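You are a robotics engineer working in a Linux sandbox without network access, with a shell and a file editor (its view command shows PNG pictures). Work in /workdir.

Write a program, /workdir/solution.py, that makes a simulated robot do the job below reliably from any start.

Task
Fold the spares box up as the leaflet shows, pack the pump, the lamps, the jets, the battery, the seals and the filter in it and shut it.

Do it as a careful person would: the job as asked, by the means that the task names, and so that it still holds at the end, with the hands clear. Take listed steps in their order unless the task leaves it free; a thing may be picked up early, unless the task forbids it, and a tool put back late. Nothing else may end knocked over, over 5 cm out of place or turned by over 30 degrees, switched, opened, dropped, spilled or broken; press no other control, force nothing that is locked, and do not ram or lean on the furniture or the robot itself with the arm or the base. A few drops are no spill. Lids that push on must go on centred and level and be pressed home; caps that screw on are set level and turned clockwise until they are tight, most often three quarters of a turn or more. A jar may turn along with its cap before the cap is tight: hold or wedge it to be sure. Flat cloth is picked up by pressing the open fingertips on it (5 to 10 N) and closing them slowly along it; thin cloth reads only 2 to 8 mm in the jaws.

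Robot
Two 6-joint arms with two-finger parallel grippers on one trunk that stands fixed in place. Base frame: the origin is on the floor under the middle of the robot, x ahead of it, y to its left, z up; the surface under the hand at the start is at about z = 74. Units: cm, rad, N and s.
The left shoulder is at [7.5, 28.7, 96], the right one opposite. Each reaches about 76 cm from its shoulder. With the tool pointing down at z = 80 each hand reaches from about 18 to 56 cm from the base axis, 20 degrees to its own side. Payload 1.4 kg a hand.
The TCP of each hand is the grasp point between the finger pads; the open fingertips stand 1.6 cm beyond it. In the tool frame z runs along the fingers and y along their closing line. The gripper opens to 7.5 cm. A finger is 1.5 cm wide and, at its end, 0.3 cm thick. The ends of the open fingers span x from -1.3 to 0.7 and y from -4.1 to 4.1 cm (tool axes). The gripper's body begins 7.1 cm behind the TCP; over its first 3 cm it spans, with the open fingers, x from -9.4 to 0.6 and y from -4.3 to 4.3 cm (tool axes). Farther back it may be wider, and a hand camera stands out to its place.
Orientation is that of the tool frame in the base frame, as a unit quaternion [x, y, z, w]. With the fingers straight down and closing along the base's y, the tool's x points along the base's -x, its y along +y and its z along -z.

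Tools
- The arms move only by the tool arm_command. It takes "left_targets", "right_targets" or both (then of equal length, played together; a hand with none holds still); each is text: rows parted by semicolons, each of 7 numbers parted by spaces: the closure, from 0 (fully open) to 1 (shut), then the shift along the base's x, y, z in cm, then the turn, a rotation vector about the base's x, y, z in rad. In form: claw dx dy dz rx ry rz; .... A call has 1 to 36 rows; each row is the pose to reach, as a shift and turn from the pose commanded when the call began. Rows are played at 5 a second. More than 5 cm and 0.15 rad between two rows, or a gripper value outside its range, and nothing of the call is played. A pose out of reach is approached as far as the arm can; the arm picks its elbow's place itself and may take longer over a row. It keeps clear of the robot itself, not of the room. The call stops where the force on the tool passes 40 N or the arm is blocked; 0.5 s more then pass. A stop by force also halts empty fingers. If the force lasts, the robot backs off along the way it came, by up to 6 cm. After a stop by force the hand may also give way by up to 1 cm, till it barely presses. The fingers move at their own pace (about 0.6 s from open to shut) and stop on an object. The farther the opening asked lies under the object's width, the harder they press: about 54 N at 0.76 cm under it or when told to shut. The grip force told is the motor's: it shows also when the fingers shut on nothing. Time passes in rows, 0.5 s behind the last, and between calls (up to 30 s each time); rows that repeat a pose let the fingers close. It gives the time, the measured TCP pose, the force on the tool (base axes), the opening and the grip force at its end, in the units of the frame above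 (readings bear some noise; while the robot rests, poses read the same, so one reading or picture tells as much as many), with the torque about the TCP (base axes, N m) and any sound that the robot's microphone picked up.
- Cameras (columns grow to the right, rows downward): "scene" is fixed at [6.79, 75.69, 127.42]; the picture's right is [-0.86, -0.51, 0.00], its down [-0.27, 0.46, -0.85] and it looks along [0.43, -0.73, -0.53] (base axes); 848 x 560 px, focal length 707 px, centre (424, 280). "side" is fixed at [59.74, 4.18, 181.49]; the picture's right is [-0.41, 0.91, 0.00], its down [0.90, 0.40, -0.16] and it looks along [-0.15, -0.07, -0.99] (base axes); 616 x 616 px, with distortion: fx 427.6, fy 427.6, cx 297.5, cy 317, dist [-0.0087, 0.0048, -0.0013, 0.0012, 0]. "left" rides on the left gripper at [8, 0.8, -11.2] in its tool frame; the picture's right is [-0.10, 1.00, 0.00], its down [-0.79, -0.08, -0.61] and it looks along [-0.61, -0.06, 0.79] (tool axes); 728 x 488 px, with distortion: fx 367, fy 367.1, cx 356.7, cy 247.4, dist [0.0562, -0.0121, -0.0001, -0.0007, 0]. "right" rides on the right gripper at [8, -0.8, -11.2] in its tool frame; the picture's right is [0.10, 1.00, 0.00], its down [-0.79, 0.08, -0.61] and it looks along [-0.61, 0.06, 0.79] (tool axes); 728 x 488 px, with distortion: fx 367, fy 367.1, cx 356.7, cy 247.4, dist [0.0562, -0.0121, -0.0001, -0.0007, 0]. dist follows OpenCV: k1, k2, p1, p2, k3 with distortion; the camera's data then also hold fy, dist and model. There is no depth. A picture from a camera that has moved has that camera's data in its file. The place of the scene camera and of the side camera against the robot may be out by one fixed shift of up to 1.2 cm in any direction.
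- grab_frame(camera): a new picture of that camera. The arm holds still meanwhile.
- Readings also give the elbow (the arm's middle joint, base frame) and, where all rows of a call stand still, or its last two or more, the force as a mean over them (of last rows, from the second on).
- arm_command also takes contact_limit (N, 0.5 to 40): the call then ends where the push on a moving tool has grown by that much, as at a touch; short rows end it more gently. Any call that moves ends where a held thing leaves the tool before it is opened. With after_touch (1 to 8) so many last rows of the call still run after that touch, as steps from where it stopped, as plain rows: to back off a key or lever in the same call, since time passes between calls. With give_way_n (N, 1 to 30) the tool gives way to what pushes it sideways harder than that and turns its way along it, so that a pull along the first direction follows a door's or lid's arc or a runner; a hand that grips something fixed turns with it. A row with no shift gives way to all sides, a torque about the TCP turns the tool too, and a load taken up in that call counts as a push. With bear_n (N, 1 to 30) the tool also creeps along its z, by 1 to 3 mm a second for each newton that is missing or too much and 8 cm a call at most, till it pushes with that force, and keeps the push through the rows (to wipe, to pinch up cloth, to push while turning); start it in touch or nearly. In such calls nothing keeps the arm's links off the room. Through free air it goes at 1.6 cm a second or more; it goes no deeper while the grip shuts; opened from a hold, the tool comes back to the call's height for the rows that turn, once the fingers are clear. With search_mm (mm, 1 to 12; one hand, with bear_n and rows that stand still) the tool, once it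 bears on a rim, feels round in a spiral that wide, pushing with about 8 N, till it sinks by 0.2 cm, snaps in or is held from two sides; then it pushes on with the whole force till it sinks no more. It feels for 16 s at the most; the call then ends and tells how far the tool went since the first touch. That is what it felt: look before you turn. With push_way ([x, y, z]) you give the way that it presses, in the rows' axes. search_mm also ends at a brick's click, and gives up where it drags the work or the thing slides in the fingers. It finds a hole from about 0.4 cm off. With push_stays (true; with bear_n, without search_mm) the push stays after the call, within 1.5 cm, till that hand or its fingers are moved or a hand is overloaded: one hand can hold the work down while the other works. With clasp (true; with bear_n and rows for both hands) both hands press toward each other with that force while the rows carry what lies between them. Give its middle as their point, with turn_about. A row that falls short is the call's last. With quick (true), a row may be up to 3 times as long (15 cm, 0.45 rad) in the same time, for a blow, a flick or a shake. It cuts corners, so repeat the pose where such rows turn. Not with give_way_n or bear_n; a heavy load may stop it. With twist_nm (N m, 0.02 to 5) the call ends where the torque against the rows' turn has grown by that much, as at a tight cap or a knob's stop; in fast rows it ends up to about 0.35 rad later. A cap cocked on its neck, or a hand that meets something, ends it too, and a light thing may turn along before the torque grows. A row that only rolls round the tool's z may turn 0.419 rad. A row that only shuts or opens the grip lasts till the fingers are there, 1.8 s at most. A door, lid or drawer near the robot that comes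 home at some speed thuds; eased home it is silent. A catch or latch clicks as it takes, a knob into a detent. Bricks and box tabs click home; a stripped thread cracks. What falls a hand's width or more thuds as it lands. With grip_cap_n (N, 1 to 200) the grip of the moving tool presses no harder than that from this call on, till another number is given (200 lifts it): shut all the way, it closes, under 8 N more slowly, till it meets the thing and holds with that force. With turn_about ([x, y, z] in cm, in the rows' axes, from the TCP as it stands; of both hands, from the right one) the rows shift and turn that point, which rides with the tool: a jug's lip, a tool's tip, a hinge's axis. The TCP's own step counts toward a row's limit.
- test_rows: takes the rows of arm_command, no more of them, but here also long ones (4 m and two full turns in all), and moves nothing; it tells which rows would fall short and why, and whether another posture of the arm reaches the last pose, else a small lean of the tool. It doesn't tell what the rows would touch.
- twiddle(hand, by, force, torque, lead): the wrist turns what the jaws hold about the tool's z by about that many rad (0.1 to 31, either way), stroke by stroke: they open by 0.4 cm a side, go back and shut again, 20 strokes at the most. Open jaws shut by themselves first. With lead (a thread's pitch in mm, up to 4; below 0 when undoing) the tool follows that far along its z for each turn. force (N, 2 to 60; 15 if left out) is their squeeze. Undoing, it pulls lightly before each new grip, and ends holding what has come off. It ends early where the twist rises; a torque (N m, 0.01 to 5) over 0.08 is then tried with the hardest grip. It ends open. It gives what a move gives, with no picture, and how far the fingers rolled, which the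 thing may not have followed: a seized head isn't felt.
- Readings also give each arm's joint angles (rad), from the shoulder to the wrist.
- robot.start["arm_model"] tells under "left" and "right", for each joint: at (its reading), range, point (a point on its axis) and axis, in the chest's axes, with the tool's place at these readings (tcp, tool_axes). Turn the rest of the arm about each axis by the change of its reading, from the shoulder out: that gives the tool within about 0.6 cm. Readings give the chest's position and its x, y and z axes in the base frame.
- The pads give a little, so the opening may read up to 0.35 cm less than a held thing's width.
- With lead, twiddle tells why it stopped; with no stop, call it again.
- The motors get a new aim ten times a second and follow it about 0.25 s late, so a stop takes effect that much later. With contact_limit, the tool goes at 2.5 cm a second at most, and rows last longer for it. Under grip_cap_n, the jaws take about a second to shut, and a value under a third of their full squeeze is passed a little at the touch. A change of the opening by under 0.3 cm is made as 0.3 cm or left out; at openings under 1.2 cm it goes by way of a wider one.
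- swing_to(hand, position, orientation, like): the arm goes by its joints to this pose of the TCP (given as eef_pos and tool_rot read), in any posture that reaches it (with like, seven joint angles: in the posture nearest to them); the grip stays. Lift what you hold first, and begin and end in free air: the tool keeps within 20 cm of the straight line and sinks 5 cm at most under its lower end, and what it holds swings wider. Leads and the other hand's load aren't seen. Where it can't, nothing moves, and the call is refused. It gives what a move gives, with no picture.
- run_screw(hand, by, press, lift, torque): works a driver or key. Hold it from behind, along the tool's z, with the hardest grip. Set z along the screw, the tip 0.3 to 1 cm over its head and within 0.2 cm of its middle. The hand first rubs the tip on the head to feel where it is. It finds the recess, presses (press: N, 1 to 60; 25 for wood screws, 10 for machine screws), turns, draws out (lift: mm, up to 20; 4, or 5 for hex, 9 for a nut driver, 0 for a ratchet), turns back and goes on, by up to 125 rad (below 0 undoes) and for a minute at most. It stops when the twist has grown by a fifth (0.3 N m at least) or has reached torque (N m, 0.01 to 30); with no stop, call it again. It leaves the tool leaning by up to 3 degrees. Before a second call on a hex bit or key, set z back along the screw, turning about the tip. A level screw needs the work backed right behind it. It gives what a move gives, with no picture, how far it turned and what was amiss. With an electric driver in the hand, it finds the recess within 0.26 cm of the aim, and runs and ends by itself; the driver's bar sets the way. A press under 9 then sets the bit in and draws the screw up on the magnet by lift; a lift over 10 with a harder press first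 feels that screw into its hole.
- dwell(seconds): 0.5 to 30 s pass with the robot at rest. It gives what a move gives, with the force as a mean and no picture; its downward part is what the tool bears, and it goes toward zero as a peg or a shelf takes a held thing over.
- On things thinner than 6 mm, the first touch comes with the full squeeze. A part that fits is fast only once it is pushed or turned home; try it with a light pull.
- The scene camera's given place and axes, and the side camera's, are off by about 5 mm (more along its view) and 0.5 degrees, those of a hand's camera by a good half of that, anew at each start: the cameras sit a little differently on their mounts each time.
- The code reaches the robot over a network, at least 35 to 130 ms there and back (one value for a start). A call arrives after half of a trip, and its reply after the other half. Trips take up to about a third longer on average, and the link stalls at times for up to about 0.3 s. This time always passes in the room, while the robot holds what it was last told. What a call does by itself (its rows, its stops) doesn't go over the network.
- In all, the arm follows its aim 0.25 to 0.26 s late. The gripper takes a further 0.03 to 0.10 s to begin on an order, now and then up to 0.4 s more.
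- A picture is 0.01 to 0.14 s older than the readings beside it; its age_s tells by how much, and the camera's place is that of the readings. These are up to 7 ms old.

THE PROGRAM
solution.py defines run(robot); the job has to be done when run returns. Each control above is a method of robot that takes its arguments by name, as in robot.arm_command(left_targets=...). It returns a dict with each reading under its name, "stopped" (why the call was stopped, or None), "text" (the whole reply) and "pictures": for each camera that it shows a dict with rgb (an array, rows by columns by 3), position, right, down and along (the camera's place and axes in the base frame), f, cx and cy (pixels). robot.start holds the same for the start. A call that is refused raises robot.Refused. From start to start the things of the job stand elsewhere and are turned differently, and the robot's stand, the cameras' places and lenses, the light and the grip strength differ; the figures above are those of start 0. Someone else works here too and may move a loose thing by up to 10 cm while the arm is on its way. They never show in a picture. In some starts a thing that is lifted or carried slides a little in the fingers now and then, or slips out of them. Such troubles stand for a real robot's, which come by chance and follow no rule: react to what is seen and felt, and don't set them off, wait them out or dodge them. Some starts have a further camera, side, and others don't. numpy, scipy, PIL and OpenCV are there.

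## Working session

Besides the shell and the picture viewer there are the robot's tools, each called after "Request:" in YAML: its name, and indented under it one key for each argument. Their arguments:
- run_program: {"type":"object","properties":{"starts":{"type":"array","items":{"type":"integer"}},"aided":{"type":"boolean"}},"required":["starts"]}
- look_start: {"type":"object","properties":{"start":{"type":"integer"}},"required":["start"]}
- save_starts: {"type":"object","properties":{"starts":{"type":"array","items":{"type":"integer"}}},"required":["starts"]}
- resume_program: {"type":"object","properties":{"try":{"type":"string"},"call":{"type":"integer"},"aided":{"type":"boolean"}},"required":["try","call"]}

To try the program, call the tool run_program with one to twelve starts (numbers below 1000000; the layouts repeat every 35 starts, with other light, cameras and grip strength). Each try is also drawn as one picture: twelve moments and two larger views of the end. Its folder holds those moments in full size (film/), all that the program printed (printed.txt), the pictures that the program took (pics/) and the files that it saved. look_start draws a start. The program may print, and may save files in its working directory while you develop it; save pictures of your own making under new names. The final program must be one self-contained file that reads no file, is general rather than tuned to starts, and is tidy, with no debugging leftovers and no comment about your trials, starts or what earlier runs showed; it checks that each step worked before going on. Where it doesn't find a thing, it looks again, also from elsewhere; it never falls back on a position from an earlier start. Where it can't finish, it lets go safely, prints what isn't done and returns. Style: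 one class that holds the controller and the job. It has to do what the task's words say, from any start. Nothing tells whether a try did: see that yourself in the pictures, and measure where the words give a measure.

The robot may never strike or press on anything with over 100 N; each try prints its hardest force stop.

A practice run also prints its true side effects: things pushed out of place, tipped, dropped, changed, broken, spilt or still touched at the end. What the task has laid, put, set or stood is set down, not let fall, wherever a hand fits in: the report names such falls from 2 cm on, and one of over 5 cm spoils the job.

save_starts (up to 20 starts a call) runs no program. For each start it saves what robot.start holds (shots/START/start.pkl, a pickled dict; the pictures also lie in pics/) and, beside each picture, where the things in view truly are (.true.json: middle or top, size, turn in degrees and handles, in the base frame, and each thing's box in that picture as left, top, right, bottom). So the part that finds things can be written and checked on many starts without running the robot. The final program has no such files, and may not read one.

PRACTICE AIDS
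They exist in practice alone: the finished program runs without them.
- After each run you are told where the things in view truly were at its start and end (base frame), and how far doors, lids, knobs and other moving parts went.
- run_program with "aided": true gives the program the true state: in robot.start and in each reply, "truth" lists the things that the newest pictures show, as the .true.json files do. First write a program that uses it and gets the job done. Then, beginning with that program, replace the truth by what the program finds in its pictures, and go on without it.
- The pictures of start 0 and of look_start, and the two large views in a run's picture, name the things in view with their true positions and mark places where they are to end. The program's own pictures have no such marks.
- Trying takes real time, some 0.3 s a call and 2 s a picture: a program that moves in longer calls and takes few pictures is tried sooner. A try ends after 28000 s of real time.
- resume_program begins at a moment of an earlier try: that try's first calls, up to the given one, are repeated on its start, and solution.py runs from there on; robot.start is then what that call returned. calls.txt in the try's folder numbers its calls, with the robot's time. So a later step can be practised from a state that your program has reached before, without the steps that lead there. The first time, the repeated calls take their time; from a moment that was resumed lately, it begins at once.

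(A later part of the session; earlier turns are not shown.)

Request:
run_program:
  starts: [78,102,80,73,76,81,82,83,84,85,87,88]
  aided: true

```text
start 78: the program ran to its end; ended at 1255 s after 746 calls; force stops 3, the hardest at 49 N; side effects: none; picture: runs/129_start78/film.png
truly, at the start (base frame, cm): spares box middle [45.0, -8.5, 74.1], turned 45.0 degrees; pump middle [35.8, 27.3, 75.0], turned -117.0 degrees; spares box inside top [44.9, -8.4, 74.3], turned 45.0 degrees; lamps middle [57.7, 23.5, 74.8], turned 148.0 degrees; jets middle [55.0, 43.0, 74.9], turned 149.0 degrees; battery middle [36.5, -42.8, 75.0], turned 2.0 degrees; seals middle [36.7, -34.8, 74.8], turned -116.0 degrees; filter middle [51.2, -32.6, 75.0], turned 167.0 degrees; spares box left side middle [35.9, -17.6, 74.1], turned to 0.0 degrees (shut 90.0, open 0.0); spares box left front ear middle [43.6, -25.2, 74.1], turned to -0.0 degrees (shut 90.0, open 0.0); spares box left back ear middle [28.3, -10.0, 74.1], turned to 0.0 degrees (shut 90.0, open 0.0); spares box front wall middle [52.7, -16.2, 74.1], turned to -0.0 degrees (shut 90.0, open 0.0); spares box back wall middle [37.3, -0.9, 74.1], turned to -0.0 degrees (shut 90.0, open 0.0); spares box wall top middle [54.8, -18.3, 74.1], turned to -0.0 degrees (shut 90.0, open 0.0); spares box inner wall middle [56.9, -20.4, 74.1], turned to -0.0 degrees (shut 90.0, open 0.0); spares box left lid wing middle [21.5, -1.7, 74.1], turned to 0.0 degrees (shut 90.0, open 0.0)
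truly, at the end (base frame, cm): spares box middle [40.1, -0.3, 74.1], turned -5.0 degrees; spares box inside top [40.1, -0.1, 74.3], turned -5.0 degrees; battery middle [34.6, -2.4, 75.3], turned 85.0 degrees; seals middle [40.1, -4.2, 75.1], turned -97.0 degrees; filter middle [45.7, -4.0, 75.3], turned -95.0 degrees; spares box wall top middle [39.4, -8.1, 79.5], turned to 81.9 degrees (shut 90.0, open 0.0); spares box left back ear middle [33.6, 8.1, 76.8], turned to 89.5 degrees (shut 90.0, open 0.0); spares box left front ear middle [32.2, -7.5, 76.8], turned to 89.6 degrees (shut 90.0, open 0.0); spares box front wall middle [39.4, -8.5, 76.8], turned to 89.5 degrees (shut 90.0, open 0.0); spares box inner wall middle [39.4, -7.8, 76.9], turned to 97.2 degrees (shut 90.0, open 0.0); spares box back wall middle [40.8, 7.9, 76.8], turned to 87.8 degrees (shut 90.0, open 0.0); spares box lid flap middle [39.5, -7.3, 76.6], turned to 85.1 degrees (shut 90.0, open 0.0); spares box right front ear middle [46.6, -8.8, 76.8], turned to 89.6 degrees (shut 90.0, open 0.0); spares box right back ear middle [48.0, 6.9, 76.8], turned to 89.5 degrees (shut 90.0, open 0.0); spares box left lid wing middle [30.4, 1.0, 77.1], turned to 88.1 degrees (shut 90.0, open 0.0); spares box lid middle [40.2, 0.4, 79.1], turned to 94.7 degrees (shut 90.0, open 0.0)
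truly, parts that move: spares box left side turns from 90 (shut) to 0 (open) degrees: 0 at the start, 0 to 145 on the way, 89.7 at the end; spares box left front ear turns from 90 (shut) to 0 (open) degrees: -0 at the start, -20.1 to 152.5 on the way, 89.6 at the end; spares box left back ear turns from 90 (shut) to 0 (open) degrees: 0 at the start, -20.3 to 152.3 on the way, 89.5 at the end; spares box front wall turns from 90 (shut) to 0 (open) degrees: -0 at the start, -0 to 90.4 on the way, 89.5 at the end; spares box back wall turns from 90 (shut) to 0 (open) degrees: -0 at the start, -1.3 to 90.5 on the way, 87.8 at the end; spares box wall top turns from 90 (shut) to 0 (open) degrees: -0 at the start, -0 to 97.2 on the way, 81.9 at the end; spares box inner wall turns from 90 (shut) to 0 (open) degrees: -0 at the start, -0 to 109.8 on the way, 97.2 at the end; spares box left lid wing turns from 90 (shut) to 0 (open) degrees: 0 at the start, 0 to 147.8 on the way, 88.1 at the end

start 102: the program ran to its end; ended at 1278 s after 785 calls; force stops 0; side effects: none; picture: runs/129_start102/film.png
truly, at the start (base frame, cm): spares box middle [48.9, 14.2, 74.1], turned 34.0 degrees; pump middle [46.8, 55.9, 75.0], turned 23.0 degrees; spares box inside top [48.8, 14.4, 74.3], turned 34.0 degrees; lamps middle [54.1, 46.5, 74.8], turned 11.0 degrees; jets middle [75.5, 39.7, 74.9], turned 58.0 degrees; battery middle [63.4, -9.0, 75.0], turned -96.0 degrees; seals middle [43.4, -29.9, 74.8], turned 81.0 degrees; filter middle [67.3, -19.6, 75.0], turned -93.0 degrees; spares box lid flap middle [31.4, 39.8, 74.1], turned to 0.0 degrees (shut 90.0, open 0.0); spares box lid middle [36.9, 31.7, 74.1], turned to -0.0 degrees (shut 90.0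, open 0.0); spares box left lid wing middle [27.1, 25.3, 74.1], turned to 0.0 degrees (shut 90.0, open 0.0); spares box right lid wing middle [46.4, 38.6, 74.1], turned to 0.0 degrees (shut 90.0, open 0.0); spares box back wall middle [42.8, 23.2, 74.1], turned to -0.0 degrees (shut 90.0, open 0.0); spares box left back ear middle [32.2, 15.9, 74.1], turned to 0.0 degrees (shut 90.0, open 0.0); spares box right back ear middle [53.4, 30.4, 74.1], turned to 0.0 degrees (shut 90.0, open 0.0)
truly, at the end (base frame, cm): spares box middle [40.7, -1.0, 74.1], turned -4.0 degrees; pump middle [36.1, 3.7, 75.3], turned -4.0 degrees; spares box inside top [40.7, -0.8, 74.3], turned -4.0 degrees; lamps middle [42.3, 2.9, 75.1], turned -95.0 degrees; jets middle [47.5, 2.6, 75.2], turned -93.0 degrees; battery middle [35.2, -2.9, 75.3], turned -94.0 degrees; seals middle [41.0, -4.6, 75.1], turned 85.0 degrees; filter middle [46.2, -4.7, 75.3], turned -95.0 degrees; spares box wall top middle [40.1, -8.8, 79.5], turned to 84.6 degrees (shut 90.0, open 0.0); spares box left back ear middle [34.1, 7.4, 76.8], turned to 89.5 degrees (shut 90.0, open 0.0); spares box left front ear middle [32.9, -8.3, 76.8], turned to 89.6 degrees (shut 90.0, open 0.0); spares box front wall middle [40.1, -9.1, 76.8], turned to 89.5 degrees (shut 90.0, open 0.0); spares box back wall middle [41.3, 7.3, 76.8], turned to 87.8 degrees (shut 90.0, open 0.0); spares box inner wall middle [40.1, -8.4, 76.9], turned to 94.6 degrees (shut 90.0, open 0.0); spares box lid flap middle [40.2, -8.0, 76.6], turned to 85.0 degrees (shut 90.0, open 0.0); spares box right front ear middle [47.3, -9.3, 76.8], turned to 89.6 degrees (shut 90.0, open 0.0)
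truly, parts that move: spares box lid flap turns from 90 (shut) to 0 (open) degrees: 0 at the start, 0 to 125 on the way, 85 at the end; spares box lid turns from 90 (shut) to 0 (open) degrees: -0 at the start, -0.3 to 94.7 on the way, 94.7 at the end; spares box left lid wing turns from 90 (shut) to 0 (open) degrees: 0 at the start, 0 to 148.6 on the way, 88.1 at the end; spares box right lid wing turns from 90 (shut) to 0 (open) degrees: 0 at the start, 0 to 151.3 on the way, 88.7 at the end; spares box back wall turns from 90 (shut) to 0 (open) degrees: -0 at the start, -2.3 to 90.5 on the way, 87.8 at the end; spares box left back ear turns from 90 (shut) to 0 (open) degrees: 0 at the start, -17.6 to 152.3 on the way, 89.5 at the end; spares box right back ear turns from 90 (shut) to 0 (open) degrees: 0 at the start, -23.4 to 153 on the way, 89.5 at the end; spares box left side turns from 90 (shut) to 0 (open) degrees: 0 at the start, 0 to 143.9 on the way, 90.1 at the end

start 80: the program ran to its end; ended at 1170 s after 689 calls; force stops 0; side effects: none; picture: runs/129_start80/film.png
truly, at the start (base frame, cm): spares box middle [34.9, 1.3, 74.1], turned -9.0 degrees; pump middle [64.8, 42.1, 75.0], turned -92.0 degrees; spares box inside top [34.9, 1.5, 74.3], turned -9.0 degrees; lamps middle [21.8, 36.0, 74.8], turned 100.0 degrees; jets middle [48.6, 41.2, 74.9], turned -56.0 degrees; battery middle [47.7, -23.5, 75.0], turned -49.0 degrees; seals middle [22.6, -26.4, 74.8], turned 124.0 degrees; filter middle [32.2, -39.1, 75.0], turned -131.0 degrees; spares box left front ear middle [20.6, -7.4, 74.1], turned to -0.0 degrees (shut 90.0, open 0.0); spares box front wall middle [33.2, -9.4, 74.1], turned to -0.0 degrees (shut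 90.0, open 0.0); spares box wall top middle [32.8, -12.3, 74.1], turned to -0.0 degrees (shut 90.0, open 0.0); spares box left side middle [22.2, 3.3, 74.1], turned to 0.0 degrees (shut 90.0, open 0.0); spares box inner wall middle [32.4, -15.2, 74.1], turned to -0.0 degrees (shut 90.0, open 0.0); spares box lid flap middle [39.6, 31.9, 74.1], turned to 0.0 degrees (shut 90.0, open 0.0); spares box left back ear middle [23.9, 13.9, 74.1], turned to 0.0 degrees (shut 90.0, open 0.0); spares box right front ear middle [45.9, -11.2, 74.1], turned to -0.0 degrees (shut 90.0, open 0.0)
truly, at the end (base frame, cm): spares box middle [38.8, -0.7, 74.1], turned -5.0 degrees; pump middle [34.6, 4.5, 75.3], turned 176.0 degrees; spares box inside top [38.8, -0.5, 74.3], turned -5.0 degrees; lamps middle [40.4, 3.1, 75.1], turned 86.0 degrees; jets middle [45.2, 2.8, 75.2], turned 85.0 degrees; battery middle [33.3, -2.8, 75.3], turned 85.0 degrees; seals middle [38.8, -4.0, 75.1], turned -94.0 degrees; filter middle [44.2, -4.9, 75.3], turned -95.0 degrees; spares box wall top middle [38.1, -8.5, 79.5], turned to 86.9 degrees (shut 90.0, open 0.0); spares box left front ear middle [30.9, -7.9, 76.8], turned to 89.6 degrees (shut 90.0, open 0.0); spares box left back ear middle [32.3, 7.8, 76.8], turned to 89.5 degrees (shut 90.0, open 0.0); spares box front wall middle [38.1, -8.8, 76.8], turned to 89.5 degrees (shut 90.0, open 0.0); spares box inner wall middle [38.2, -8.1, 76.9], turned to 92.3 degrees (shut 90.0, open 0.0); spares box lid flap middle [38.2, -7.7, 76.6], turned to 85.1 degrees (shut 90.0, open 0.0); spares box back wall middle [39.5, 7.6, 76.8], turned to 87.8 degrees (shut 90.0, open 0.0); spares box right front ear middle [45.3, -9.1, 76.8], turned to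 89.6 degrees (shut 90.0, open 0.0)
truly, parts that move: spares box left front ear turns from 90 (shut) to 0 (open) degrees: -0 at the start, -18.2 to 152.2 on the way, 89.6 at the end; spares box front wall turns from 90 (shut) to 0 (open) degrees: -0 at the start, -0 to 90.5 on the way, 89.5 at the end; spares box wall top turns from 90 (shut) to 0 (open) degrees: -0 at the start, -0.3 to 96.9 on the way, 86.9 at the end; spares box left side turns from 90 (shut) to 0 (open) degrees: 0 at the start, 0 to 144.2 on the way, 89.7 at the end; spares box inner wall turns from 90 (shut) to 0 (open) degrees: -0 at the start, -0.4 to 109.3 on the way, 92.3 at the end; spares box lid flap turns from 90 (shut) to 0 (open) degrees: 0 at the start, -0.1 to 120.4 on the way, 85.1 at the end; spares box left back ear turns from 90 (shut) to 0 (open) degrees: 0 at the start, -18.4 to 152.2 on the way, 89.5 at the end; spares box right front ear turns from 90 (shut) to 0 (open) degrees: -0 at the start, -28.1 to 152 on the way, 89.6 at the end

start 73: the program ran to its end; ended at 1189 s after 724 calls; force stops 3, the hardest at 40 N; side effects: none; picture: runs/129_start73/film.png
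truly, at the start (base frame, cm): spares box middle [43.2, 12.3, 74.1], turned 1.0 degrees; pump middle [71.0, 42.9, 75.0], turned -44.0 degrees; spares box inside top [43.2, 12.5, 74.3], turned 1.0 degrees; lamps middle [43.8, 57.4, 74.8], turned 38.0 degrees; jets middle [60.2, 52.0, 74.9], turned -36.0 degrees; battery middle [39.5, -32.0, 75.0], turned 125.0 degrees; seals middle [36.9, -20.9, 74.8], turned 42.0 degrees; filter middle [50.5, -15.8, 75.0], turned -66.0 degrees; spares box left back ear middle [30.2, 22.8, 74.1], turned to 0.0 degrees (shut 90.0, open 0.0); spares box left lid wing middle [31.0, 33.5, 74.1], turned to 0.0 degrees (shut 90.0, open 0.0); spares box left side middle [30.4, 12.1, 74.1], turned to 0.0 degrees (shut 90.0, open 0.0); spares box back wall middle [43.0, 23.1, 74.1], turned to -0.0 degrees (shut 90.0, open 0.0); spares box lid middle [42.8, 33.4, 74.1], turned to 0.0 degrees (shut 90.0, open 0.0); spares box lid flap middle [42.6, 43.3, 74.1], turned to 0.0 degrees (shut 90.0, open 0.0); spares box left front ear middle [30.6, 1.3, 74.1], turned to -0.0 degrees (shut 90.0, open 0.0); spares box right back ear middle [55.8, 23.3, 74.1], turned to 0.0 degrees (shut 90.0, open 0.0)
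truly, at the end (base frame, cm): spares box middle [39.8, -1.1, 74.1], turned -4.0 degrees; pump middle [35.4, 3.4, 75.3], turned -4.0 degrees; spares box inside top [39.8, -1.0, 74.3], turned -4.0 degrees; lamps middle [41.5, 2.4, 75.1], turned -94.0 degrees; jets middle [47.6, 1.4, 75.2], turned -98.0 degrees; battery middle [34.4, -3.0, 75.3], turned -94.0 degrees; seals middle [40.1, -4.9, 75.1], turned 85.0 degrees; filter middle [45.6, -4.6, 75.3], turned -95.0 degrees; spares box wall top middle [39.2, -9.0, 79.5], turned to 84.5 degrees (shut 90.0, open 0.0); spares box left front ear middle [32.0, -8.4, 76.8], turned to 89.6 degrees (shut 90.0, open 0.0); spares box front wall middle [39.2, -9.3, 76.8], turned to 89.5 degrees (shut 90.0, open 0.0); spares box inner wall middle [39.3, -8.6, 76.9], turned to 94.7 degrees (shut 90.0, open 0.0); spares box lid flap middle [39.3, -8.1, 76.6], turned to 85.1 degrees (shut 90.0, open 0.0); spares box left back ear middle [33.2, 7.2, 76.8], turned to 89.5 degrees (shut 90.0, open 0.0); spares box right front ear middle [46.4, -9.5, 76.8], turned to 89.6 degrees (shut 90.0, open 0.0); spares box back wall middle [40.4, 7.1, 76.8], turned to 87.8 degrees (shut 90.0, open 0.0)
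truly, parts that move: spares box left back ear turns from 90 (shut) to 0 (open) degrees: 0 at the start, -14.8 to 152 on the way, 89.5 at the end; spares box left lid wing turns from 90 (shut) to 0 (open) degrees: 0 at the start, 0 to 148.4 on the way, 88.1 at the end; spares box left side turns from 90 (shut) to 0 (open) degrees: 0 at the start, 0 to 143.1 on the way, 89.7 at the end; spares box back wall turns from 90 (shut) to 0 (open) degrees: -0 at the start, -1.4 to 90.5 on the way, 87.8 at the end; spares box lid turns from 90 (shut) to 0 (open) degrees: 0 at the start, -0.2 to 94.7 on the way, 94.7 at the end; spares box lid flap turns from 90 (shut) to 0 (open) degrees: 0 at the start, -0.1 to 124.4 on the way, 85.1 at the end; spares box left front ear turns from 90 (shut) to 0 (open) degrees: -0 at the start, -14.6 to 152.4 on the way, 89.6 at the end; spares box right back ear turns from 90 (shut) to 0 (open) degrees: 0 at the start, -27.8 to 152.7 on the way, 89.5 at the end

start 76: the program ran to its end; ended at 1298 s after 744 calls; force stops 3, the hardest at 40 N; side effects: none; picture: runs/129_start76/film.png
truly, at the start (base frame, cm): spares box middle [45.8, -2.4, 74.1], turned 33.0 degrees; pump middle [34.6, 44.2, 75.0], turned 47.0 degrees; spares box inside top [45.7, -2.2, 74.3], turned 33.0 degrees; lamps middle [47.3, 34.5, 74.8], turned 33.0 degrees; jets middle [42.8, 42.2, 74.9], turned 107.0 degrees; battery middle [43.3, -37.3, 75.0], turned 143.0 degrees; seals middle [64.4, -37.7, 74.8], turned 180.0 degrees; filter middle [64.2, -21.8, 75.0], turned 54.0 degrees; spares box lid flap middle [28.9, 23.5, 74.1], turned to 0.0 degrees (shut 90.0, open 0.0); spares box left front ear middle [41.0, -18.4, 74.1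], turned to -0.0 degrees (shut 90.0, open 0.0); spares box right lid wing middle [43.9, 22.0, 74.1], turned to 0.0 degrees (shut 90.0, open 0.0); spares box lid middle [34.2, 15.3, 74.1], turned to -0.0 degrees (shut 90.0, open 0.0); spares box left side middle [35.1, -9.4, 74.1], turned to 0.0 degrees (shut 90.0, open 0.0)
truly, at the end (base frame, cm): spares box middle [40.4, -1.0, 74.1], turned -4.0 degrees; pump middle [36.0, 3.4, 75.3], turned 177.0 degrees; spares box inside top [40.5, -0.8, 74.3], turned -4.0 degrees; lamps middle [41.9, 2.4, 75.1], turned -93.0 degrees; jets middle [47.1, 2.2, 75.2], turned -94.0 degrees; seals middle [40.6, -4.6, 75.1], turned -94.0 degrees; filter middle [45.8, -4.5, 75.3], turned 86.0 degrees; spares box wall top middle [39.9, -8.8, 79.5], turned to 86.6 degrees (shut 90.0, open 0.0); spares box left front ear middle [32.7, -8.4, 76.8], turned to 89.6 degrees (shut 90.0, open 0.0); spares box left back ear middle [33.7, 7.3, 76.8], turned to 89.5 degrees (shut 90.0, open 0.0); spares box front wall middle [39.9, -9.2, 76.8], turned to 89.5 degrees (shut 90.0, open 0.0); spares box inner wall middle [40.0, -8.5, 76.9], turned to 92.6 degrees (shut 90.0, open 0.0); spares box lid flap middle [40.0, -8.0, 76.7], turned to 85.5 degrees (shut 90.0, open 0.0); spares box back wall middle [41.0, 7.2, 76.8], turned to 87.7 degrees (shut 90.0, open 0.0); spares box right front ear middle [47.1, -9.3, 76.8], turned to 89.6 degrees (shut 90.0, open 0.0); spares box right back ear middle [48.1, 6.4, 76.8], turned to 89.5 degrees (shut 90.0, open 0.0)
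truly, parts that move: spares box lid flap turns from 90 (shut) to 0 (open) degrees: 0 at the start, -0.1 to 121.5 on the way, 85.5 at the end; spares box left front ear turns from 90 (shut) to 0 (open) degrees: -0 at the start, -11.7 to 152.1 on the way, 89.6 at the end; spares box right lid wing turns from 90 (shut) to 0 (open) degrees: 0 at the start, 0 to 151.5 on the way, 89 at the end; spares box lid turns from 90 (shut) to 0 (open) degrees: -0 at the start, -0.3 to 94.3 on the way, 94.2 at the end; spares box left side turns from 90 (shut) to 0 (open) degrees: 0 at the start, 0 to 141.7 on the way, 90 at the end; spares box left lid wing turns from 90 (shut) to 0 (open) degrees: 0 at the start, 0 to 146 on the way, 88.1 at the end; spares box back wall turns from 90 (shut) to 0 (open) degrees: -0 at the start, -1.3 to 90.5 on the way, 87.7 at the end; spares box right back ear turns from 90 (shut) to 0 (open) degrees: 0 at the start, -25.4 to 148.6 on the way, 89.5 at the end

start 81: the program ran to its end; ended at 1268 s after 756 calls; force stops 3, the hardest at 40 N; side effects: none; picture: runs/129_start81/film.png
truly, at the start (base frame, cm): spares box middle [29.1, -7.5, 74.1], turned 7.0 degrees; pump middle [45.1, 24.3, 75.0], turned -166.0 degrees; spares box inside top [29.1, -7.3, 74.3], turned 7.0 degrees; lamps middle [22.7, 38.8, 74.8], turned 55.0 degrees; jets middle [58.3, 34.9, 74.9], turned 174.0 degrees; battery middle [51.0, -43.9, 75.0], turned 166.0 degrees; seals middle [43.0, -37.2, 74.8], turned 58.0 degrees; filter middle [36.9, -30.6, 75.0], turned 169.0 degrees; spares box wall top middle [30.7, -21.2, 74.1], turned to -0.0 degrees (shut 90.0, open 0.0); spares box front wall middle [30.4, -18.3, 74.1], turned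 to -0.0 degrees (shut 90.0, open 0.0); spares box inner wall middle [31.1, -24.1, 74.1], turned to -0.0 degrees (shut 90.0, open 0.0); spares box right front ear middle [43.1, -16.7, 74.1], turned to -0.0 degrees (shut 90.0, open 0.0); spares box back wall middle [27.9, 3.3, 74.1], turned to -0.0 degrees (shut 90.0, open 0.0); spares box lid middle [26.7, 13.5, 74.1], turned to 0.0 degrees (shut 90.0, open 0.0); spares box left back ear middle [15.2, 1.7, 74.1], turned to 0.0 degrees (shut 90.0, open 0.0); spares box left lid wing middle [15.0, 12.5, 74.1], turned to 0.0 degrees (shut 90.0, open 0.0)
truly, at the end (base frame, cm): spares box middle [39.6, -0.4, 74.1], turned -5.0 degrees; pump middle [35.3, 4.2, 75.3], turned 175.0 degrees; spares box inside top [39.6, -0.3, 74.3], turned -5.0 degrees; lamps middle [41.4, 3.4, 75.1], turned -94.0 degrees; jets middle [46.3, 3.0, 75.2], turned 86.0 degrees; battery middle [34.2, -2.1, 75.3], turned -95.0 degrees; seals middle [39.9, -3.8, 75.1], turned 85.0 degrees; spares box wall top middle [38.9, -8.3, 79.5], turned to 85.4 degrees (shut 90.0, open 0.0); spares box left front ear middle [31.7, -7.6, 76.8], turned to 89.6 degrees (shut 90.0, open 0.0); spares box front wall middle [38.9, -8.6, 76.8], turned to 89.5 degrees (shut 90.0, open 0.0); spares box left back ear middle [33.1, 8.0, 76.8], turned to 89.5 degrees (shut 90.0, open 0.0); spares box inner wall middle [39.0, -7.9, 76.9], turned to 93.8 degrees (shut 90.0, open 0.0); spares box lid flap middle [39.0, -7.4, 76.6], turned to 85.1 degrees (shut 90.0, open 0.0); spares box back wall middle [40.3, 7.8, 76.8], turned to 87.7 degrees (shut 90.0, open 0.0); spares box right front ear middle [46.1, -8.9, 76.8], turned to 89.6 degrees (shut 90.0, open 0.0);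 spares box right back ear middle [47.5, 6.7, 76.8], turned to 89.5 degrees (shut 90.0, open 0.0)
truly, parts that move: spares box wall top turns from 90 (shut) to 0 (open) degrees: -0 at the start, -0.3 to 97.4 on the way, 85.4 at the end; spares box front wall turns from 90 (shut) to 0 (open) degrees: -0 at the start, -0 to 90.5 on the way, 89.5 at the end; spares box inner wall turns from 90 (shut) to 0 (open) degrees: -0 at the start, -0.4 to 109.4 on the way, 93.8 at the end; spares box right front ear turns from 90 (shut) to 0 (open) degrees: -0 at the start, -27.8 to 152.5 on the way, 89.6 at the end; spares box back wall turns from 90 (shut) to 0 (open) degrees: -0 at the start, -1.3 to 90.5 on the way, 87.7 at the end; spares box lid turns from 90 (shut) to 0 (open) degrees: 0 at the start, -0.5 to 94.8 on the way, 94.7 at the end; spares box left back ear turns from 90 (shut) to 0 (open) degrees: 0 at the start, -15.9 to 152.2 on the way, 89.5 at the end; spares box left lid wing turns from 90 (shut) to 0 (open) degrees: 0 at the start, 0 to 147 on the way, 88.1 at the end

start 82: the program ran to its end; ended at 1108 s after 690 calls; force stops 1, the hardest at 40 N; side effects: none; picture: runs/129_start82/film.png
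truly, at the start (base frame, cm): spares box middle [49.8, 10.9, 74.1], turned 146.0 degrees; pump middle [32.4, 30.5, 75.0], turned -161.0 degrees; spares box inside top [49.7, 10.8, 74.3], turned 146.0 degrees; lamps middle [43.4, 38.9, 74.8], turned 114.0 degrees; jets middle [58.9, 39.9, 74.9], turned -109.0 degrees; battery middle [30.3, -27.4, 75.0], turned 12.0 degrees; seals middle [52.3, -27.1, 74.8], turned -141.0 degrees; filter middle [68.6, -27.1, 75.0], turned -96.0 degrees; spares box lid middle [37.9, -6.5, 74.1], turned to 0.0 degrees (shut 90.0, open 0.0); spares box lid flap middle [32.4, -14.7, 74.1], turned to 0.0 degrees (shut 90.0, open 0.0); spares box right lid wing middle [28.0, -0.2, 74.1], turned to 0.0 degrees (shut 90.0, open 0.0); spares box right side middle [39.2, 18.1, 74.1], turned to 0.0 degrees (shut 90.0, open 0.0); spares box back wall middle [43.7, 2.0, 74.1], turned to -0.0 degrees (shut 90.0, open 0.0); spares box right back ear middle [33.1, 9.2, 74.1], turned to 0.0 degrees (shut 90.0, open 0.0); spares box left lid wing middle [47.4, -13.4, 74.1], turned to 0.0 degrees (shut 90.0, open 0.0); spares box right front ear middle [45.2, 27.0, 74.1], turned to -0.0 degrees (shut 90.0, open 0.0)
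truly, at the end (base frame, cm): spares box middle [39.7, 1.5, 74.1], turned -175.0 degrees; pump middle [33.9, 4.4, 75.3], turned -174.0 degrees; spares box inside top [39.8, 1.3, 74.3], turned -175.0 degrees; lamps middle [40.5, 4.8, 75.1], turned 97.0 degrees; jets middle [45.6, 5.2, 75.2], turned -85.0 degrees; battery middle [35.0, -1.7, 75.3], turned 95.0 degrees; seals middle [40.6, -3.3, 75.1], turned -86.0 degrees; filter middle [46.0, -1.6, 75.3], turned -85.0 degrees; spares box wall top middle [39.1, 9.3, 79.5], turned to 88.0 degrees (shut 90.0, open 0.0); spares box right back ear middle [33.2, -6.9, 76.8], turned to 89.5 degrees (shut 90.0, open 0.0); spares box front wall middle [39.1, 9.6, 76.8], turned to 89.5 degrees (shut 90.0, open 0.0); spares box inner wall middle [39.1, 8.9, 76.9], turned to 91.2 degrees (shut 90.0, open 0.0); spares box lid flap middle [39.2, 8.5, 76.6], turned to 85.1 degrees (shut 90.0, open 0.0); spares box back wall middle [40.4, -6.7, 76.8], turned to 87.7 degrees (shut 90.0, open 0.0); spares box right lid wing middle [30.0, 0.2, 77.1], turned to 88.1 degrees (shut 90.0, open 0.0); spares box right side middle [29.6, 0.6, 76.8], turned to 89.7 degrees (shut 90.0, open 0.0)
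truly, parts that move: spares box lid turns from 90 (shut) to 0 (open) degrees: 0 at the start, -0.4 to 94.8 on the way, 94.7 at the end; spares box lid flap turns from 90 (shut) to 0 (open) degrees: 0 at the start, 0 to 128.2 on the way, 85.1 at the end; spares box right lid wing turns from 90 (shut) to 0 (open) degrees: 0 at the start, 0 to 149.2 on the way, 88.1 at the end; spares box right side turns from 90 (shut) to 0 (open) degrees: 0 at the start, 0 to 145.7 on the way, 89.7 at the end; spares box back wall turns from 90 (shut) to 0 (open) degrees: -0 at the start, -2.1 to 90.5 on the way, 87.7 at the end; spares box right back ear turns from 90 (shut) to 0 (open) degrees: 0 at the start, -22.2 to 152.3 on the way, 89.5 at the end; spares box left lid wing turns from 90 (shut) to 0 (open) degrees: 0 at the start, 0 to 149 on the way, 88.1 at the end; spares box right front ear turns from 90 (shut) to 0 (open) degrees: -0 at the start, -22 to 151.5 on the way, 89.6 at the end

start 83: the program ran to its end; ended at 1315 s after 800 calls; force stops 0; side effects: none; picture: runs/129_start83/film.png
truly, at the start (base frame, cm): spares box middle [42.3, 7.0, 74.1], turned 169.0 degrees; pump middle [40.3, 34.5, 75.0], turned -91.0 degrees; spares box inside top [42.3, 6.8, 74.3], turned 169.0 degrees; lamps middle [45.3, 53.0, 74.8], turned 16.0 degrees; jets middle [64.5, 32.0, 74.9], turned 118.0 degrees; battery middle [68.8, -25.7, 75.0], turned 88.0 degrees; seals middle [49.5, -30.5, 74.8], turned -8.0 degrees; filter middle [33.7, -35.0, 75.0], turned 140.0 degrees; spares box right lid wing middle [26.7, -11.8, 74.1], turned to 0.0 degrees (shut 90.0, open 0.0); spares box lid middle [38.3, -13.7, 74.1], turned to 0.0 degrees (shut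 90.0, open 0.0); spares box right back ear middle [27.7, -1.1, 74.1], turned to 0.0 degrees (shut 90.0, open 0.0); spares box back wall middle [40.2, -3.6, 74.1], turned to -0.0 degrees (shut 90.0, open 0.0); spares box lid flap middle [36.4, -23.4, 74.1], turned to 0.0 degrees (shut 90.0, open 0.0); spares box left lid wing middle [49.7, -16.3, 74.1], turned to 0.0 degrees (shut 90.0, open 0.0); spares box right side middle [29.7, 9.5, 74.1], turned to -0.0 degrees (shut 90.0, open 0.0); spares box left back ear middle [52.8, -6.0, 74.1], turned to 0.0 degrees (shut 90.0, open 0.0)
truly, at the end (base frame, cm): spares box middle [40.7, 2.1, 74.1], turned -176.0 degrees; pump middle [35.3, 4.9, 75.3], turned 6.0 degrees; spares box inside top [40.7, 2.0, 74.3], turned -176.0 degrees; lamps middle [41.7, 5.1, 75.1], turned -85.0 degrees; jets middle [47.1, 5.5, 75.2], turned -86.0 degrees; battery middle [35.9, -1.2, 75.3], turned 94.0 degrees; seals middle [41.6, -1.9, 75.1], turned 94.0 degrees; filter middle [47.1, -2.1, 75.3], turned -86.0 degrees; spares box wall top middle [40.1, 10.0, 79.5], turned to 85.2 degrees (shut 90.0, open 0.0); spares box right front ear middle [32.9, 9.4, 76.8], turned to 89.6 degrees (shut 90.0, open 0.0); spares box front wall middle [40.1, 10.3, 76.8], turned to 89.5 degrees (shut 90.0, open 0.0); spares box right back ear middle [34.1, -6.2, 76.8], turned to 89.5 degrees (shut 90.0, open 0.0); spares box inner wall middle [40.2, 9.6, 76.9], turned to 94.0 degrees (shut 90.0, open 0.0); spares box lid flap middle [40.2, 9.1, 76.6], turned to 85.1 degrees (shut 90.0, open 0.0); spares box back wall middle [41.4, -6.1, 76.8], turned to 87.8 degrees (shut 90.0, open 0.0); spares box left front ear middle [47.3, 10.5, 76.8], turned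 to 89.6 degrees (shut 90.0, open 0.0)
truly, parts that move: spares box right lid wing turns from 90 (shut) to 0 (open) degrees: 0 at the start, 0 to 149.6 on the way, 88.1 at the end; spares box lid turns from 90 (shut) to 0 (open) degrees: 0 at the start, -1.4 to 94.7 on the way, 94.7 at the end; spares box right back ear turns from 90 (shut) to 0 (open) degrees: 0 at the start, -17.8 to 152.5 on the way, 89.5 at the end; spares box back wall turns from 90 (shut) to 0 (open) degrees: -0 at the start, -0.9 to 90.5 on the way, 87.8 at the end; spares box lid flap turns from 90 (shut) to 0 (open) degrees: 0 at the start, 0 to 129.4 on the way, 85.1 at the end; spares box left lid wing turns from 90 (shut) to 0 (open) degrees: 0 at the start, 0 to 151.7 on the way, 89.2 at the end; spares box right side turns from 90 (shut) to 0 (open) degrees: -0 at the start, -0 to 144 on the way, 89.7 at the end; spares box left back ear turns from 90 (shut) to 0 (open) degrees: 0 at the start, -29.7 to 153.4 on the way, 89.5 at the end

start 84: the program ran to its end; ended at 633 s after 377 calls; force stops 0; side effects: none; picture: runs/129_start84/film.png
truly, at the start (base frame, cm): spares box middle [45.7, -4.0, 74.1], turned 15.0 degrees; pump middle [52.8, 29.7, 75.0], turned -47.0 degrees; spares box inside top [45.6, -3.8, 74.3], turned 15.0 degrees; lamps middle [68.7, 38.9, 74.8], turned 93.0 degrees; jets middle [70.9, 29.8, 74.9], turned -110.0 degrees; battery middle [53.7, -37.9, 75.0], turned -178.0 degrees; seals middle [34.4, -34.3, 74.8], turned -135.0 degrees; filter middle [43.7, -43.4, 75.0], turned 138.0 degrees; spares box lid flap middle [37.9, 26.0, 74.1], turned to 0.0 degrees (shut 90.0, open 0.0); spares box left front ear middle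 [36.0, -17.6, 74.1], turned to -0.0 degrees (shut 90.0, open 0.0); spares box lid middle [40.4, 16.5, 74.1], turned to 0.0 degrees (shut 90.0, open 0.0); spares box right lid wing middle [51.6, 19.7, 74.1], turned to 0.0 degrees (shut 90.0, open 0.0); spares box left lid wing middle [28.9, 13.9, 74.1], turned to 0.0 degrees (shut 90.0, open 0.0)
truly, at the end (base frame, cm): spares box middle [40.6, 0.6, 74.2], turned -5.0 degrees; pump middle [45.8, 42.3, 75.0], turned 16.0 degrees; spares box inside top [40.6, 0.7, 74.3], turned -5.0 degrees; lamps middle [68.7, 38.9, 74.8], turned 93.0 degrees; jets middle [70.9, 29.8, 74.9], turned -110.0 degrees; battery middle [53.7, -37.9, 75.0], turned -178.0 degrees; seals middle [34.4, -34.3, 74.8], turned -135.0 degrees; spares box left side middle [30.2, 1.4, 76.8], turned to 85.3 degrees (shut 90.0, open 0.0); spares box left front ear middle [29.0, -9.3, 76.8], turned to -7.2 degrees (shut 90.0, open 0.0); spares box front wall middle [39.7, -10.2, 74.2], turned to -0.1 degrees (shut 90.0, open 0.0); spares box left back ear middle [30.8, 12.1, 76.8], turned to -5.7 degrees (shut 90.0, open 0.0); spares box wall top middle [39.4, -13.2, 74.2], turned to 1.0 degrees (shut 90.0, open 0.0); spares box inner wall middle [39.2, -16.1, 74.3], turned to 1.1 degrees (shut 90.0, open 0.0); spares box right front ear middle [47.3, -8.0, 77.0], turned to 87.1 degrees (shut 90.0, open 0.0); spares box back wall middle [41.5, 11.3, 74.2], turned to -0.1 degrees (shut 90.0, open 0.0); spares box right side middle [50.9, -0.3, 76.8], turned to 86.1 degrees (shut 90.0, open 0.0)
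truly, parts that move: spares box lid flap turns from 90 (shut) to 0 (open) degrees: 0 at the start, 0 to 0.1 on the way, 0.1 at the end; spares box left front ear turns from 90 (shut) to 0 (open) degrees: -0 at the start, -18.7 to 1.4 on the way, -7.2 at the end; spares box lid turns from 90 (shut) to 0 (open) degrees: 0 at the start, -0.2 to 1.8 on the way, 0 at the end; spares box right lid wing turns from 90 (shut) to 0 (open) degrees: 0 at the start, 0 to 1.2 on the way, 1.1 at the end; spares box left lid wing turns from 90 (shut) to 0 (open) degrees: 0 at the start, 0 to 1.4 on the way, 1 at the end; spares box inner wall turns from 90 (shut) to 0 (open) degrees: -0 at the start, -0.1 to 5.1 on the way, 1.1 at the end; spares box wall top turns from 90 (shut) to 0 (open) degrees: -0 at the start, -0.1 to 5.8 on the way, 1 at the end; spares box left side turns from 90 (shut) to 0 (open) degrees: 0 at the start, 0 to 144.4 on the way, 85.3 at the end
Once more, since the inner wall's tabs don't catch.
tion.py", line 1599, in fold_front
    raise Unfinished("the inner wall's tabs don't catch")
<run_path>.Unfinished: the inner wall's tabs don't catch

start 85: the program ran to its end; ended at 1238 s after 724 calls; force stops 2, the hardest at 48 N; side effects: none; picture: runs/129_start85/film.png
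truly, at the start (base frame, cm): spares box middle [36.3, -16.5, 74.1], turned -2.0 degrees; pump middle [34.2, 37.2, 75.0], turned -132.0 degrees; spares box inside top [36.3, -16.4, 74.3], turned -2.0 degrees; lamps middle [24.3, 40.3, 74.8], turned 9.0 degrees; jets middle [31.0, 23.4, 74.9], turned 63.0 degrees; battery middle [23.9, -46.6, 75.0], turned -16.0 degrees; seals middle [22.5, -38.4, 74.8], turned -88.0 degrees; filter middle [39.3, -45.5, 75.0], turned -149.0 degrees; spares box front wall middle [35.8, -27.3, 74.1], turned to -0.0 degrees (shut 90.0, open 0.0); spares box wall top middle [35.7, -30.3, 74.1], turned to -0.0 degrees (shut 90.0, open 0.0); spares box left front ear middle [23.0, -26.7, 74.1], turned to -0.0 degrees (shut 90.0, open 0.0); spares box left side middle [23.5, -16.0, 74.1], turned to 0.0 degrees (shut 90.0, open 0.0); spares box inner wall middle [35.6, -33.3, 74.1], turned to -0.0 degrees (shut 90.0, open 0.0); spares box right front ear middle [48.6, -27.8, 74.1], turned to -0.0 degrees (shut 90.0, open 0.0); spares box right side middle [49.1, -17.1, 74.1], turned to 0.0 degrees (shut 90.0, open 0.0); spares box back wall middle [36.7, -5.7, 74.1], turned to -0.0 degrees (shut 90.0, open 0.0)
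truly, at the end (base frame, cm): spares box middle [40.2, -0.8, 74.1], turned -4.0 degrees; spares box inside top [40.2, -0.6, 74.3], turned -4.0 degrees; lamps middle [41.3, 2.7, 75.1], turned -94.0 degrees; jets middle [46.7, 2.7, 75.2], turned -94.0 degrees; battery middle [35.0, -2.7, 75.3], turned 86.0 degrees; seals middle [40.5, -4.8, 75.1], turned -94.0 degrees; spares box wall top middle [39.7, -8.7, 79.5], turned to 85.0 degrees (shut 90.0, open 0.0); spares box left front ear middle [32.4, -8.2, 76.8], turned to 89.6 degrees (shut 90.0, open 0.0); spares box left back ear middle [33.4, 7.5, 76.8], turned to 89.5 degrees (shut 90.0, open 0.0); spares box front wall middle [39.6, -9.0, 76.8], turned to 89.5 degrees (shut 90.0, open 0.0); spares box inner wall middle [39.7, -8.3, 76.9], turned to 94.2 degrees (shut 90.0, open 0.0); spares box back wall middle [40.7, 7.4, 76.8], turned to 87.8 degrees (shut 90.0, open 0.0); spares box lid flap middle [39.7, -7.8, 76.6], turned to 85.1 degrees (shut 90.0, open 0.0); spares box right front ear middle [46.8, -9.1, 76.8], turned to 89.6 degrees (shut 90.0, open 0.0); spares box right back ear middle [47.8, 6.6, 76.8], turned to 89.5 degrees (shut 90.0, open 0.0); spares box left lid wing middle [30.4, 0.3, 77.1], turned to 88.1 degrees (shut 90.0, open 0.0)
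truly, parts that move: spares box front wall turns from 90 (shut) to 0 (open) degrees: -0 at the start, -0.1 to 90.5 on the way, 89.5 at the end; spares box wall top turns from 90 (shut) to 0 (open) degrees: -0 at the start, -0.4 to 97.3 on the way, 85 at the end; spares box left front ear turns from 90 (shut) to 0 (open) degrees: -0 at the start, -15 to 152.4 on the way, 89.6 at the end; spares box left side turns from 90 (shut) to 0 (open) degrees: 0 at the start, 0 to 143.2 on the way, 89.7 at the end; spares box inner wall turns from 90 (shut) to 0 (open) degrees: -0 at the start, -0.5 to 108.5 on the way, 94.2 at the end; spares box right front ear turns from 90 (shut) to 0 (open) degrees: -0 at the start, -28 to 152.6 on the way, 89.6 at the end; spares box right side turns from 90 (shut) to 0 (open) degrees: 0 at the start, 0 to 148.3 on the way, 90.3 at the end; spares box back wall turns from 90 (shut) to 0 (open) degrees: -0 at the start, -1.3 to 90.5 on the way, 87.8 at the end

start 87: the program ran to its end; ended at 1096 s after 667 calls; force stops 1, the hardest at 40 N; side effects: none; picture: runs/129_start87/film.png
truly, at the start (base frame, cm): spares box middle [41.9, -5.9, 74.1], turned -19.0 degrees; pump middle [36.9, 35.2, 75.0], turned -26.0 degrees; spares box inside top [41.9, -5.7, 74.3], turned -19.0 degrees; lamps middle [50.4, 42.3, 74.8], turned 179.0 degrees; jets middle [59.7, 35.9, 74.9], turned 48.0 degrees; battery middle [69.6, -20.6, 75.0], turned 163.0 degrees; seals middle [52.0, -43.8, 74.8], turned -5.0 degrees; filter middle [34.7, -36.3, 75.0], turned -122.0 degrees; spares box inner wall middle [36.5, -21.7, 74.1], turned to -0.0 degrees (shut 90.0, open 0.0); spares box wall top middle [37.4, -18.9, 74.1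], turned to -0.0 degrees (shut 90.0, open 0.0); spares box left lid wing middle [37.7, 18.3, 74.1], turned to 0.0 degrees (shut 90.0, open 0.0); spares box lid flap middle [51.9, 23.5, 74.1], turned to 0.0 degrees (shut 90.0, open 0.0); spares box front wall middle [38.4, -16.1, 74.1], turned to -0.0 degrees (shut 90.0, open 0.0); spares box left front ear middle [26.3, -11.9, 74.1], turned to -0.0 degrees (shut 90.0, open 0.0); spares box right front ear middle [50.5, -20.2, 74.1], turned to -0.0 degrees (shut 90.0, open 0.0)
truly, at the end (base frame, cm): spares box middle [39.4, -1.2, 74.1], turned -5.0 degrees; pump middle [35.0, 3.2, 75.3], turned -6.0 degrees; spares box inside top [39.4, -1.1, 74.3], turned -5.0 degrees; lamps middle [41.3, 2.1, 75.1], turned 84.0 degrees; jets middle [46.3, 1.4, 75.2], turned -94.0 degrees; battery middle [34.3, -2.3, 75.3], turned -96.0 degrees; seals middle [39.7, -5.0, 75.1], turned 84.0 degrees; filter middle [44.8, -4.9, 75.3], turned -97.0 degrees; spares box wall top middle [38.6, -9.1, 79.5], turned to 84.6 degrees (shut 90.0, open 0.0); spares box left front ear middle [31.5, -8.4, 76.8], turned to 89.6 degrees (shut 90.0, open 0.0); spares box front wall middle [38.6, -9.4, 76.8], turned to 89.5 degrees (shut 90.0, open 0.0); spares box left back ear middle [32.9, 7.2, 76.8], turned to 89.5 degrees (shut 90.0, open 0.0); spares box inner wall middle [38.7, -8.7, 76.9], turned to 94.6 degrees (shut 90.0, open 0.0); spares box lid flap middle [38.7, -8.2, 76.6], turned to 85.1 degrees (shut 90.0, open 0.0); spares box back wall middle [40.1, 7.0, 76.8], turned to 87.8 degrees (shut 90.0, open 0.0); spares box right back ear middle [47.3, 5.9, 76.8], turned to 89.5 degrees (shut 90.0, open 0.0)
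truly, parts that move: spares box inner wall turns from 90 (shut) to 0 (open) degrees: -0 at the start, -0.3 to 109.4 on the way, 94.6 at the end; spares box wall top turns from 90 (shut) to 0 (open) degrees: -0 at the start, -0 to 97.4 on the way, 84.6 at the end; spares box left lid wing turns from 90 (shut) to 0 (open) degrees: 0 at the start, 0 to 147.5 on the way, 88.1 at the end; spares box lid flap turns from 90 (shut) to 0 (open) degrees: 0 at the start, 0 to 125.2 on the way, 85.1 at the end; spares box front wall turns from 90 (shut) to 0 (open) degrees: -0 at the start, -0 to 90.5 on the way, 89.5 at the end; spares box left front ear turns from 90 (shut) to 0 (open) degrees: -0 at the start, -17.2 to 152 on the way, 89.6 at the end; spares box right front ear turns from 90 (shut) to 0 (open) degrees: -0 at the start, -26.2 to 152.7 on the way, 89.6 at the end; spares box left back ear turns from 90 (shut) to 0 (open) degrees: 0 at the start, -17.5 to 152 on the way, 89.5 at the end

start 88: the program ran to its end; ended at 1136 s after 693 calls; force stops 1, the hardest at 40 N; side effects: none; picture: runs/129_start88/film.png
truly, at the start (base frame, cm): spares box middle [47.5, 2.6, 74.1], turned 11.0 degrees; pump middle [37.8, 45.7, 75.0], turned -67.0 degrees; spares box inside top [47.4, 2.8, 74.3], turned 11.0 degrees; lamps middle [57.7, 53.1, 74.8], turned 78.0 degrees; jets middle [54.8, 44.3, 74.9], turned 157.0 degrees; battery middle [45.5, -23.0, 75.0], turned 32.0 degrees; seals middle [53.3, -30.2, 74.8], turned 82.0 degrees; filter middle [44.7, -37.0, 75.0], turned 39.0 degrees; spares box lid flap middle [41.6, 33.0, 74.1], turned to 0.0 degrees (shut 90.0, open 0.0); spares box left lid wing middle [31.9, 21.4, 74.1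], turned to 0.0 degrees (shut 90.0, open 0.0); spares box lid middle [43.5, 23.3, 74.1], turned to 0.0 degrees (shut 90.0, open 0.0); spares box inner wall middle [50.6, -13.9, 74.1], turned to -0.0 degrees (shut 90.0, open 0.0); spares box left front ear middle [36.9, -10.4, 74.1], turned to -0.0 degrees (shut 90.0, open 0.0); spares box wall top middle [50.1, -11.0, 74.1], turned to -0.0 degrees (shut 90.0, open 0.0)
truly, at the end (base frame, cm): spares box middle [38.4, -0.7, 74.1], turned -4.0 degrees; spares box wall top middle [37.9, -8.5, 79.5], turned to 86.3 degrees (shut 90.0, open 0.0); spares box left front ear middle [30.7, -8.0, 76.8], turned to 89.6 degrees (shut 90.0, open 0.0); spares box front wall middle [37.8, -8.8, 76.8], turned to 89.5 degrees (shut 90.0, open 0.0); spares box inner wall middle [37.9, -8.1, 76.9], turned to 93.0 degrees (shut 90.0, open 0.0); spares box lid flap middle [37.9, -7.7, 76.6], turned to 85.1 degrees (shut 90.0, open 0.0); spares box back wall middle [39.0, 7.6, 76.8], turned to 87.8 degrees (shut 90.0, open 0.0); spares box lid middle [38.5, 0.0, 79.1], turned to 94.7 degrees (shut 90.0, open 0.0); spares box left side middle [28.3, 0.1, 76.8], turned to 89.7 degrees (shut 90.0, open 0.0); spares box left lid wing middle [28.7, 0.5, 77.1], turned to 88.1 degrees (shut 90.0, open 0.0); spares box right side middle [48.6, -1.4, 76.8], turned to 89.7 degrees (shut 90.0, open 0.0); spares box right lid wing middle [48.2, -0.9, 77.1], turned to 88.8 degrees (shut 90.0, open 0.0)
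truly, parts that move: spares box lid flap turns from 90 (shut) to 0 (open) degrees: 0 at the start, -0.1 to 127.9 on the way, 85.1 at the end; spares box left lid wing turns from 90 (shut) to 0 (open) degrees: 0 at the start, 0 to 148.9 on the way, 88.1 at the end; spares box lid turns from 90 (shut) to 0 (open) degrees: 0 at the start, -1 to 94.7 on the way, 94.7 at the end; spares box inner wall turns from 90 (shut) to 0 (open) degrees: -0 at the start, -0.1 to 109.1 on the way, 93 at the end; spares box left front ear turns from 90 (shut) to 0 (open) degrees: -0 at the start, -19.9 to 151.9 on the way, 89.6 at the end; spares box wall top turns from 90 (shut) to 0 (open) degrees: -0 at the start, -0.1 to 96.6 on the way, 86.3 at the end; spares box left back ear turns from 90 (shut) to 0 (open) degrees: 0 at the start, -20.1 to 152.2 on the way, 89.4 at the end; spares box back wall turns from 90 (shut) to 0 (open) degrees: -0 at the start, -1.8 to 90.5 on the way, 87.8 at the end
```

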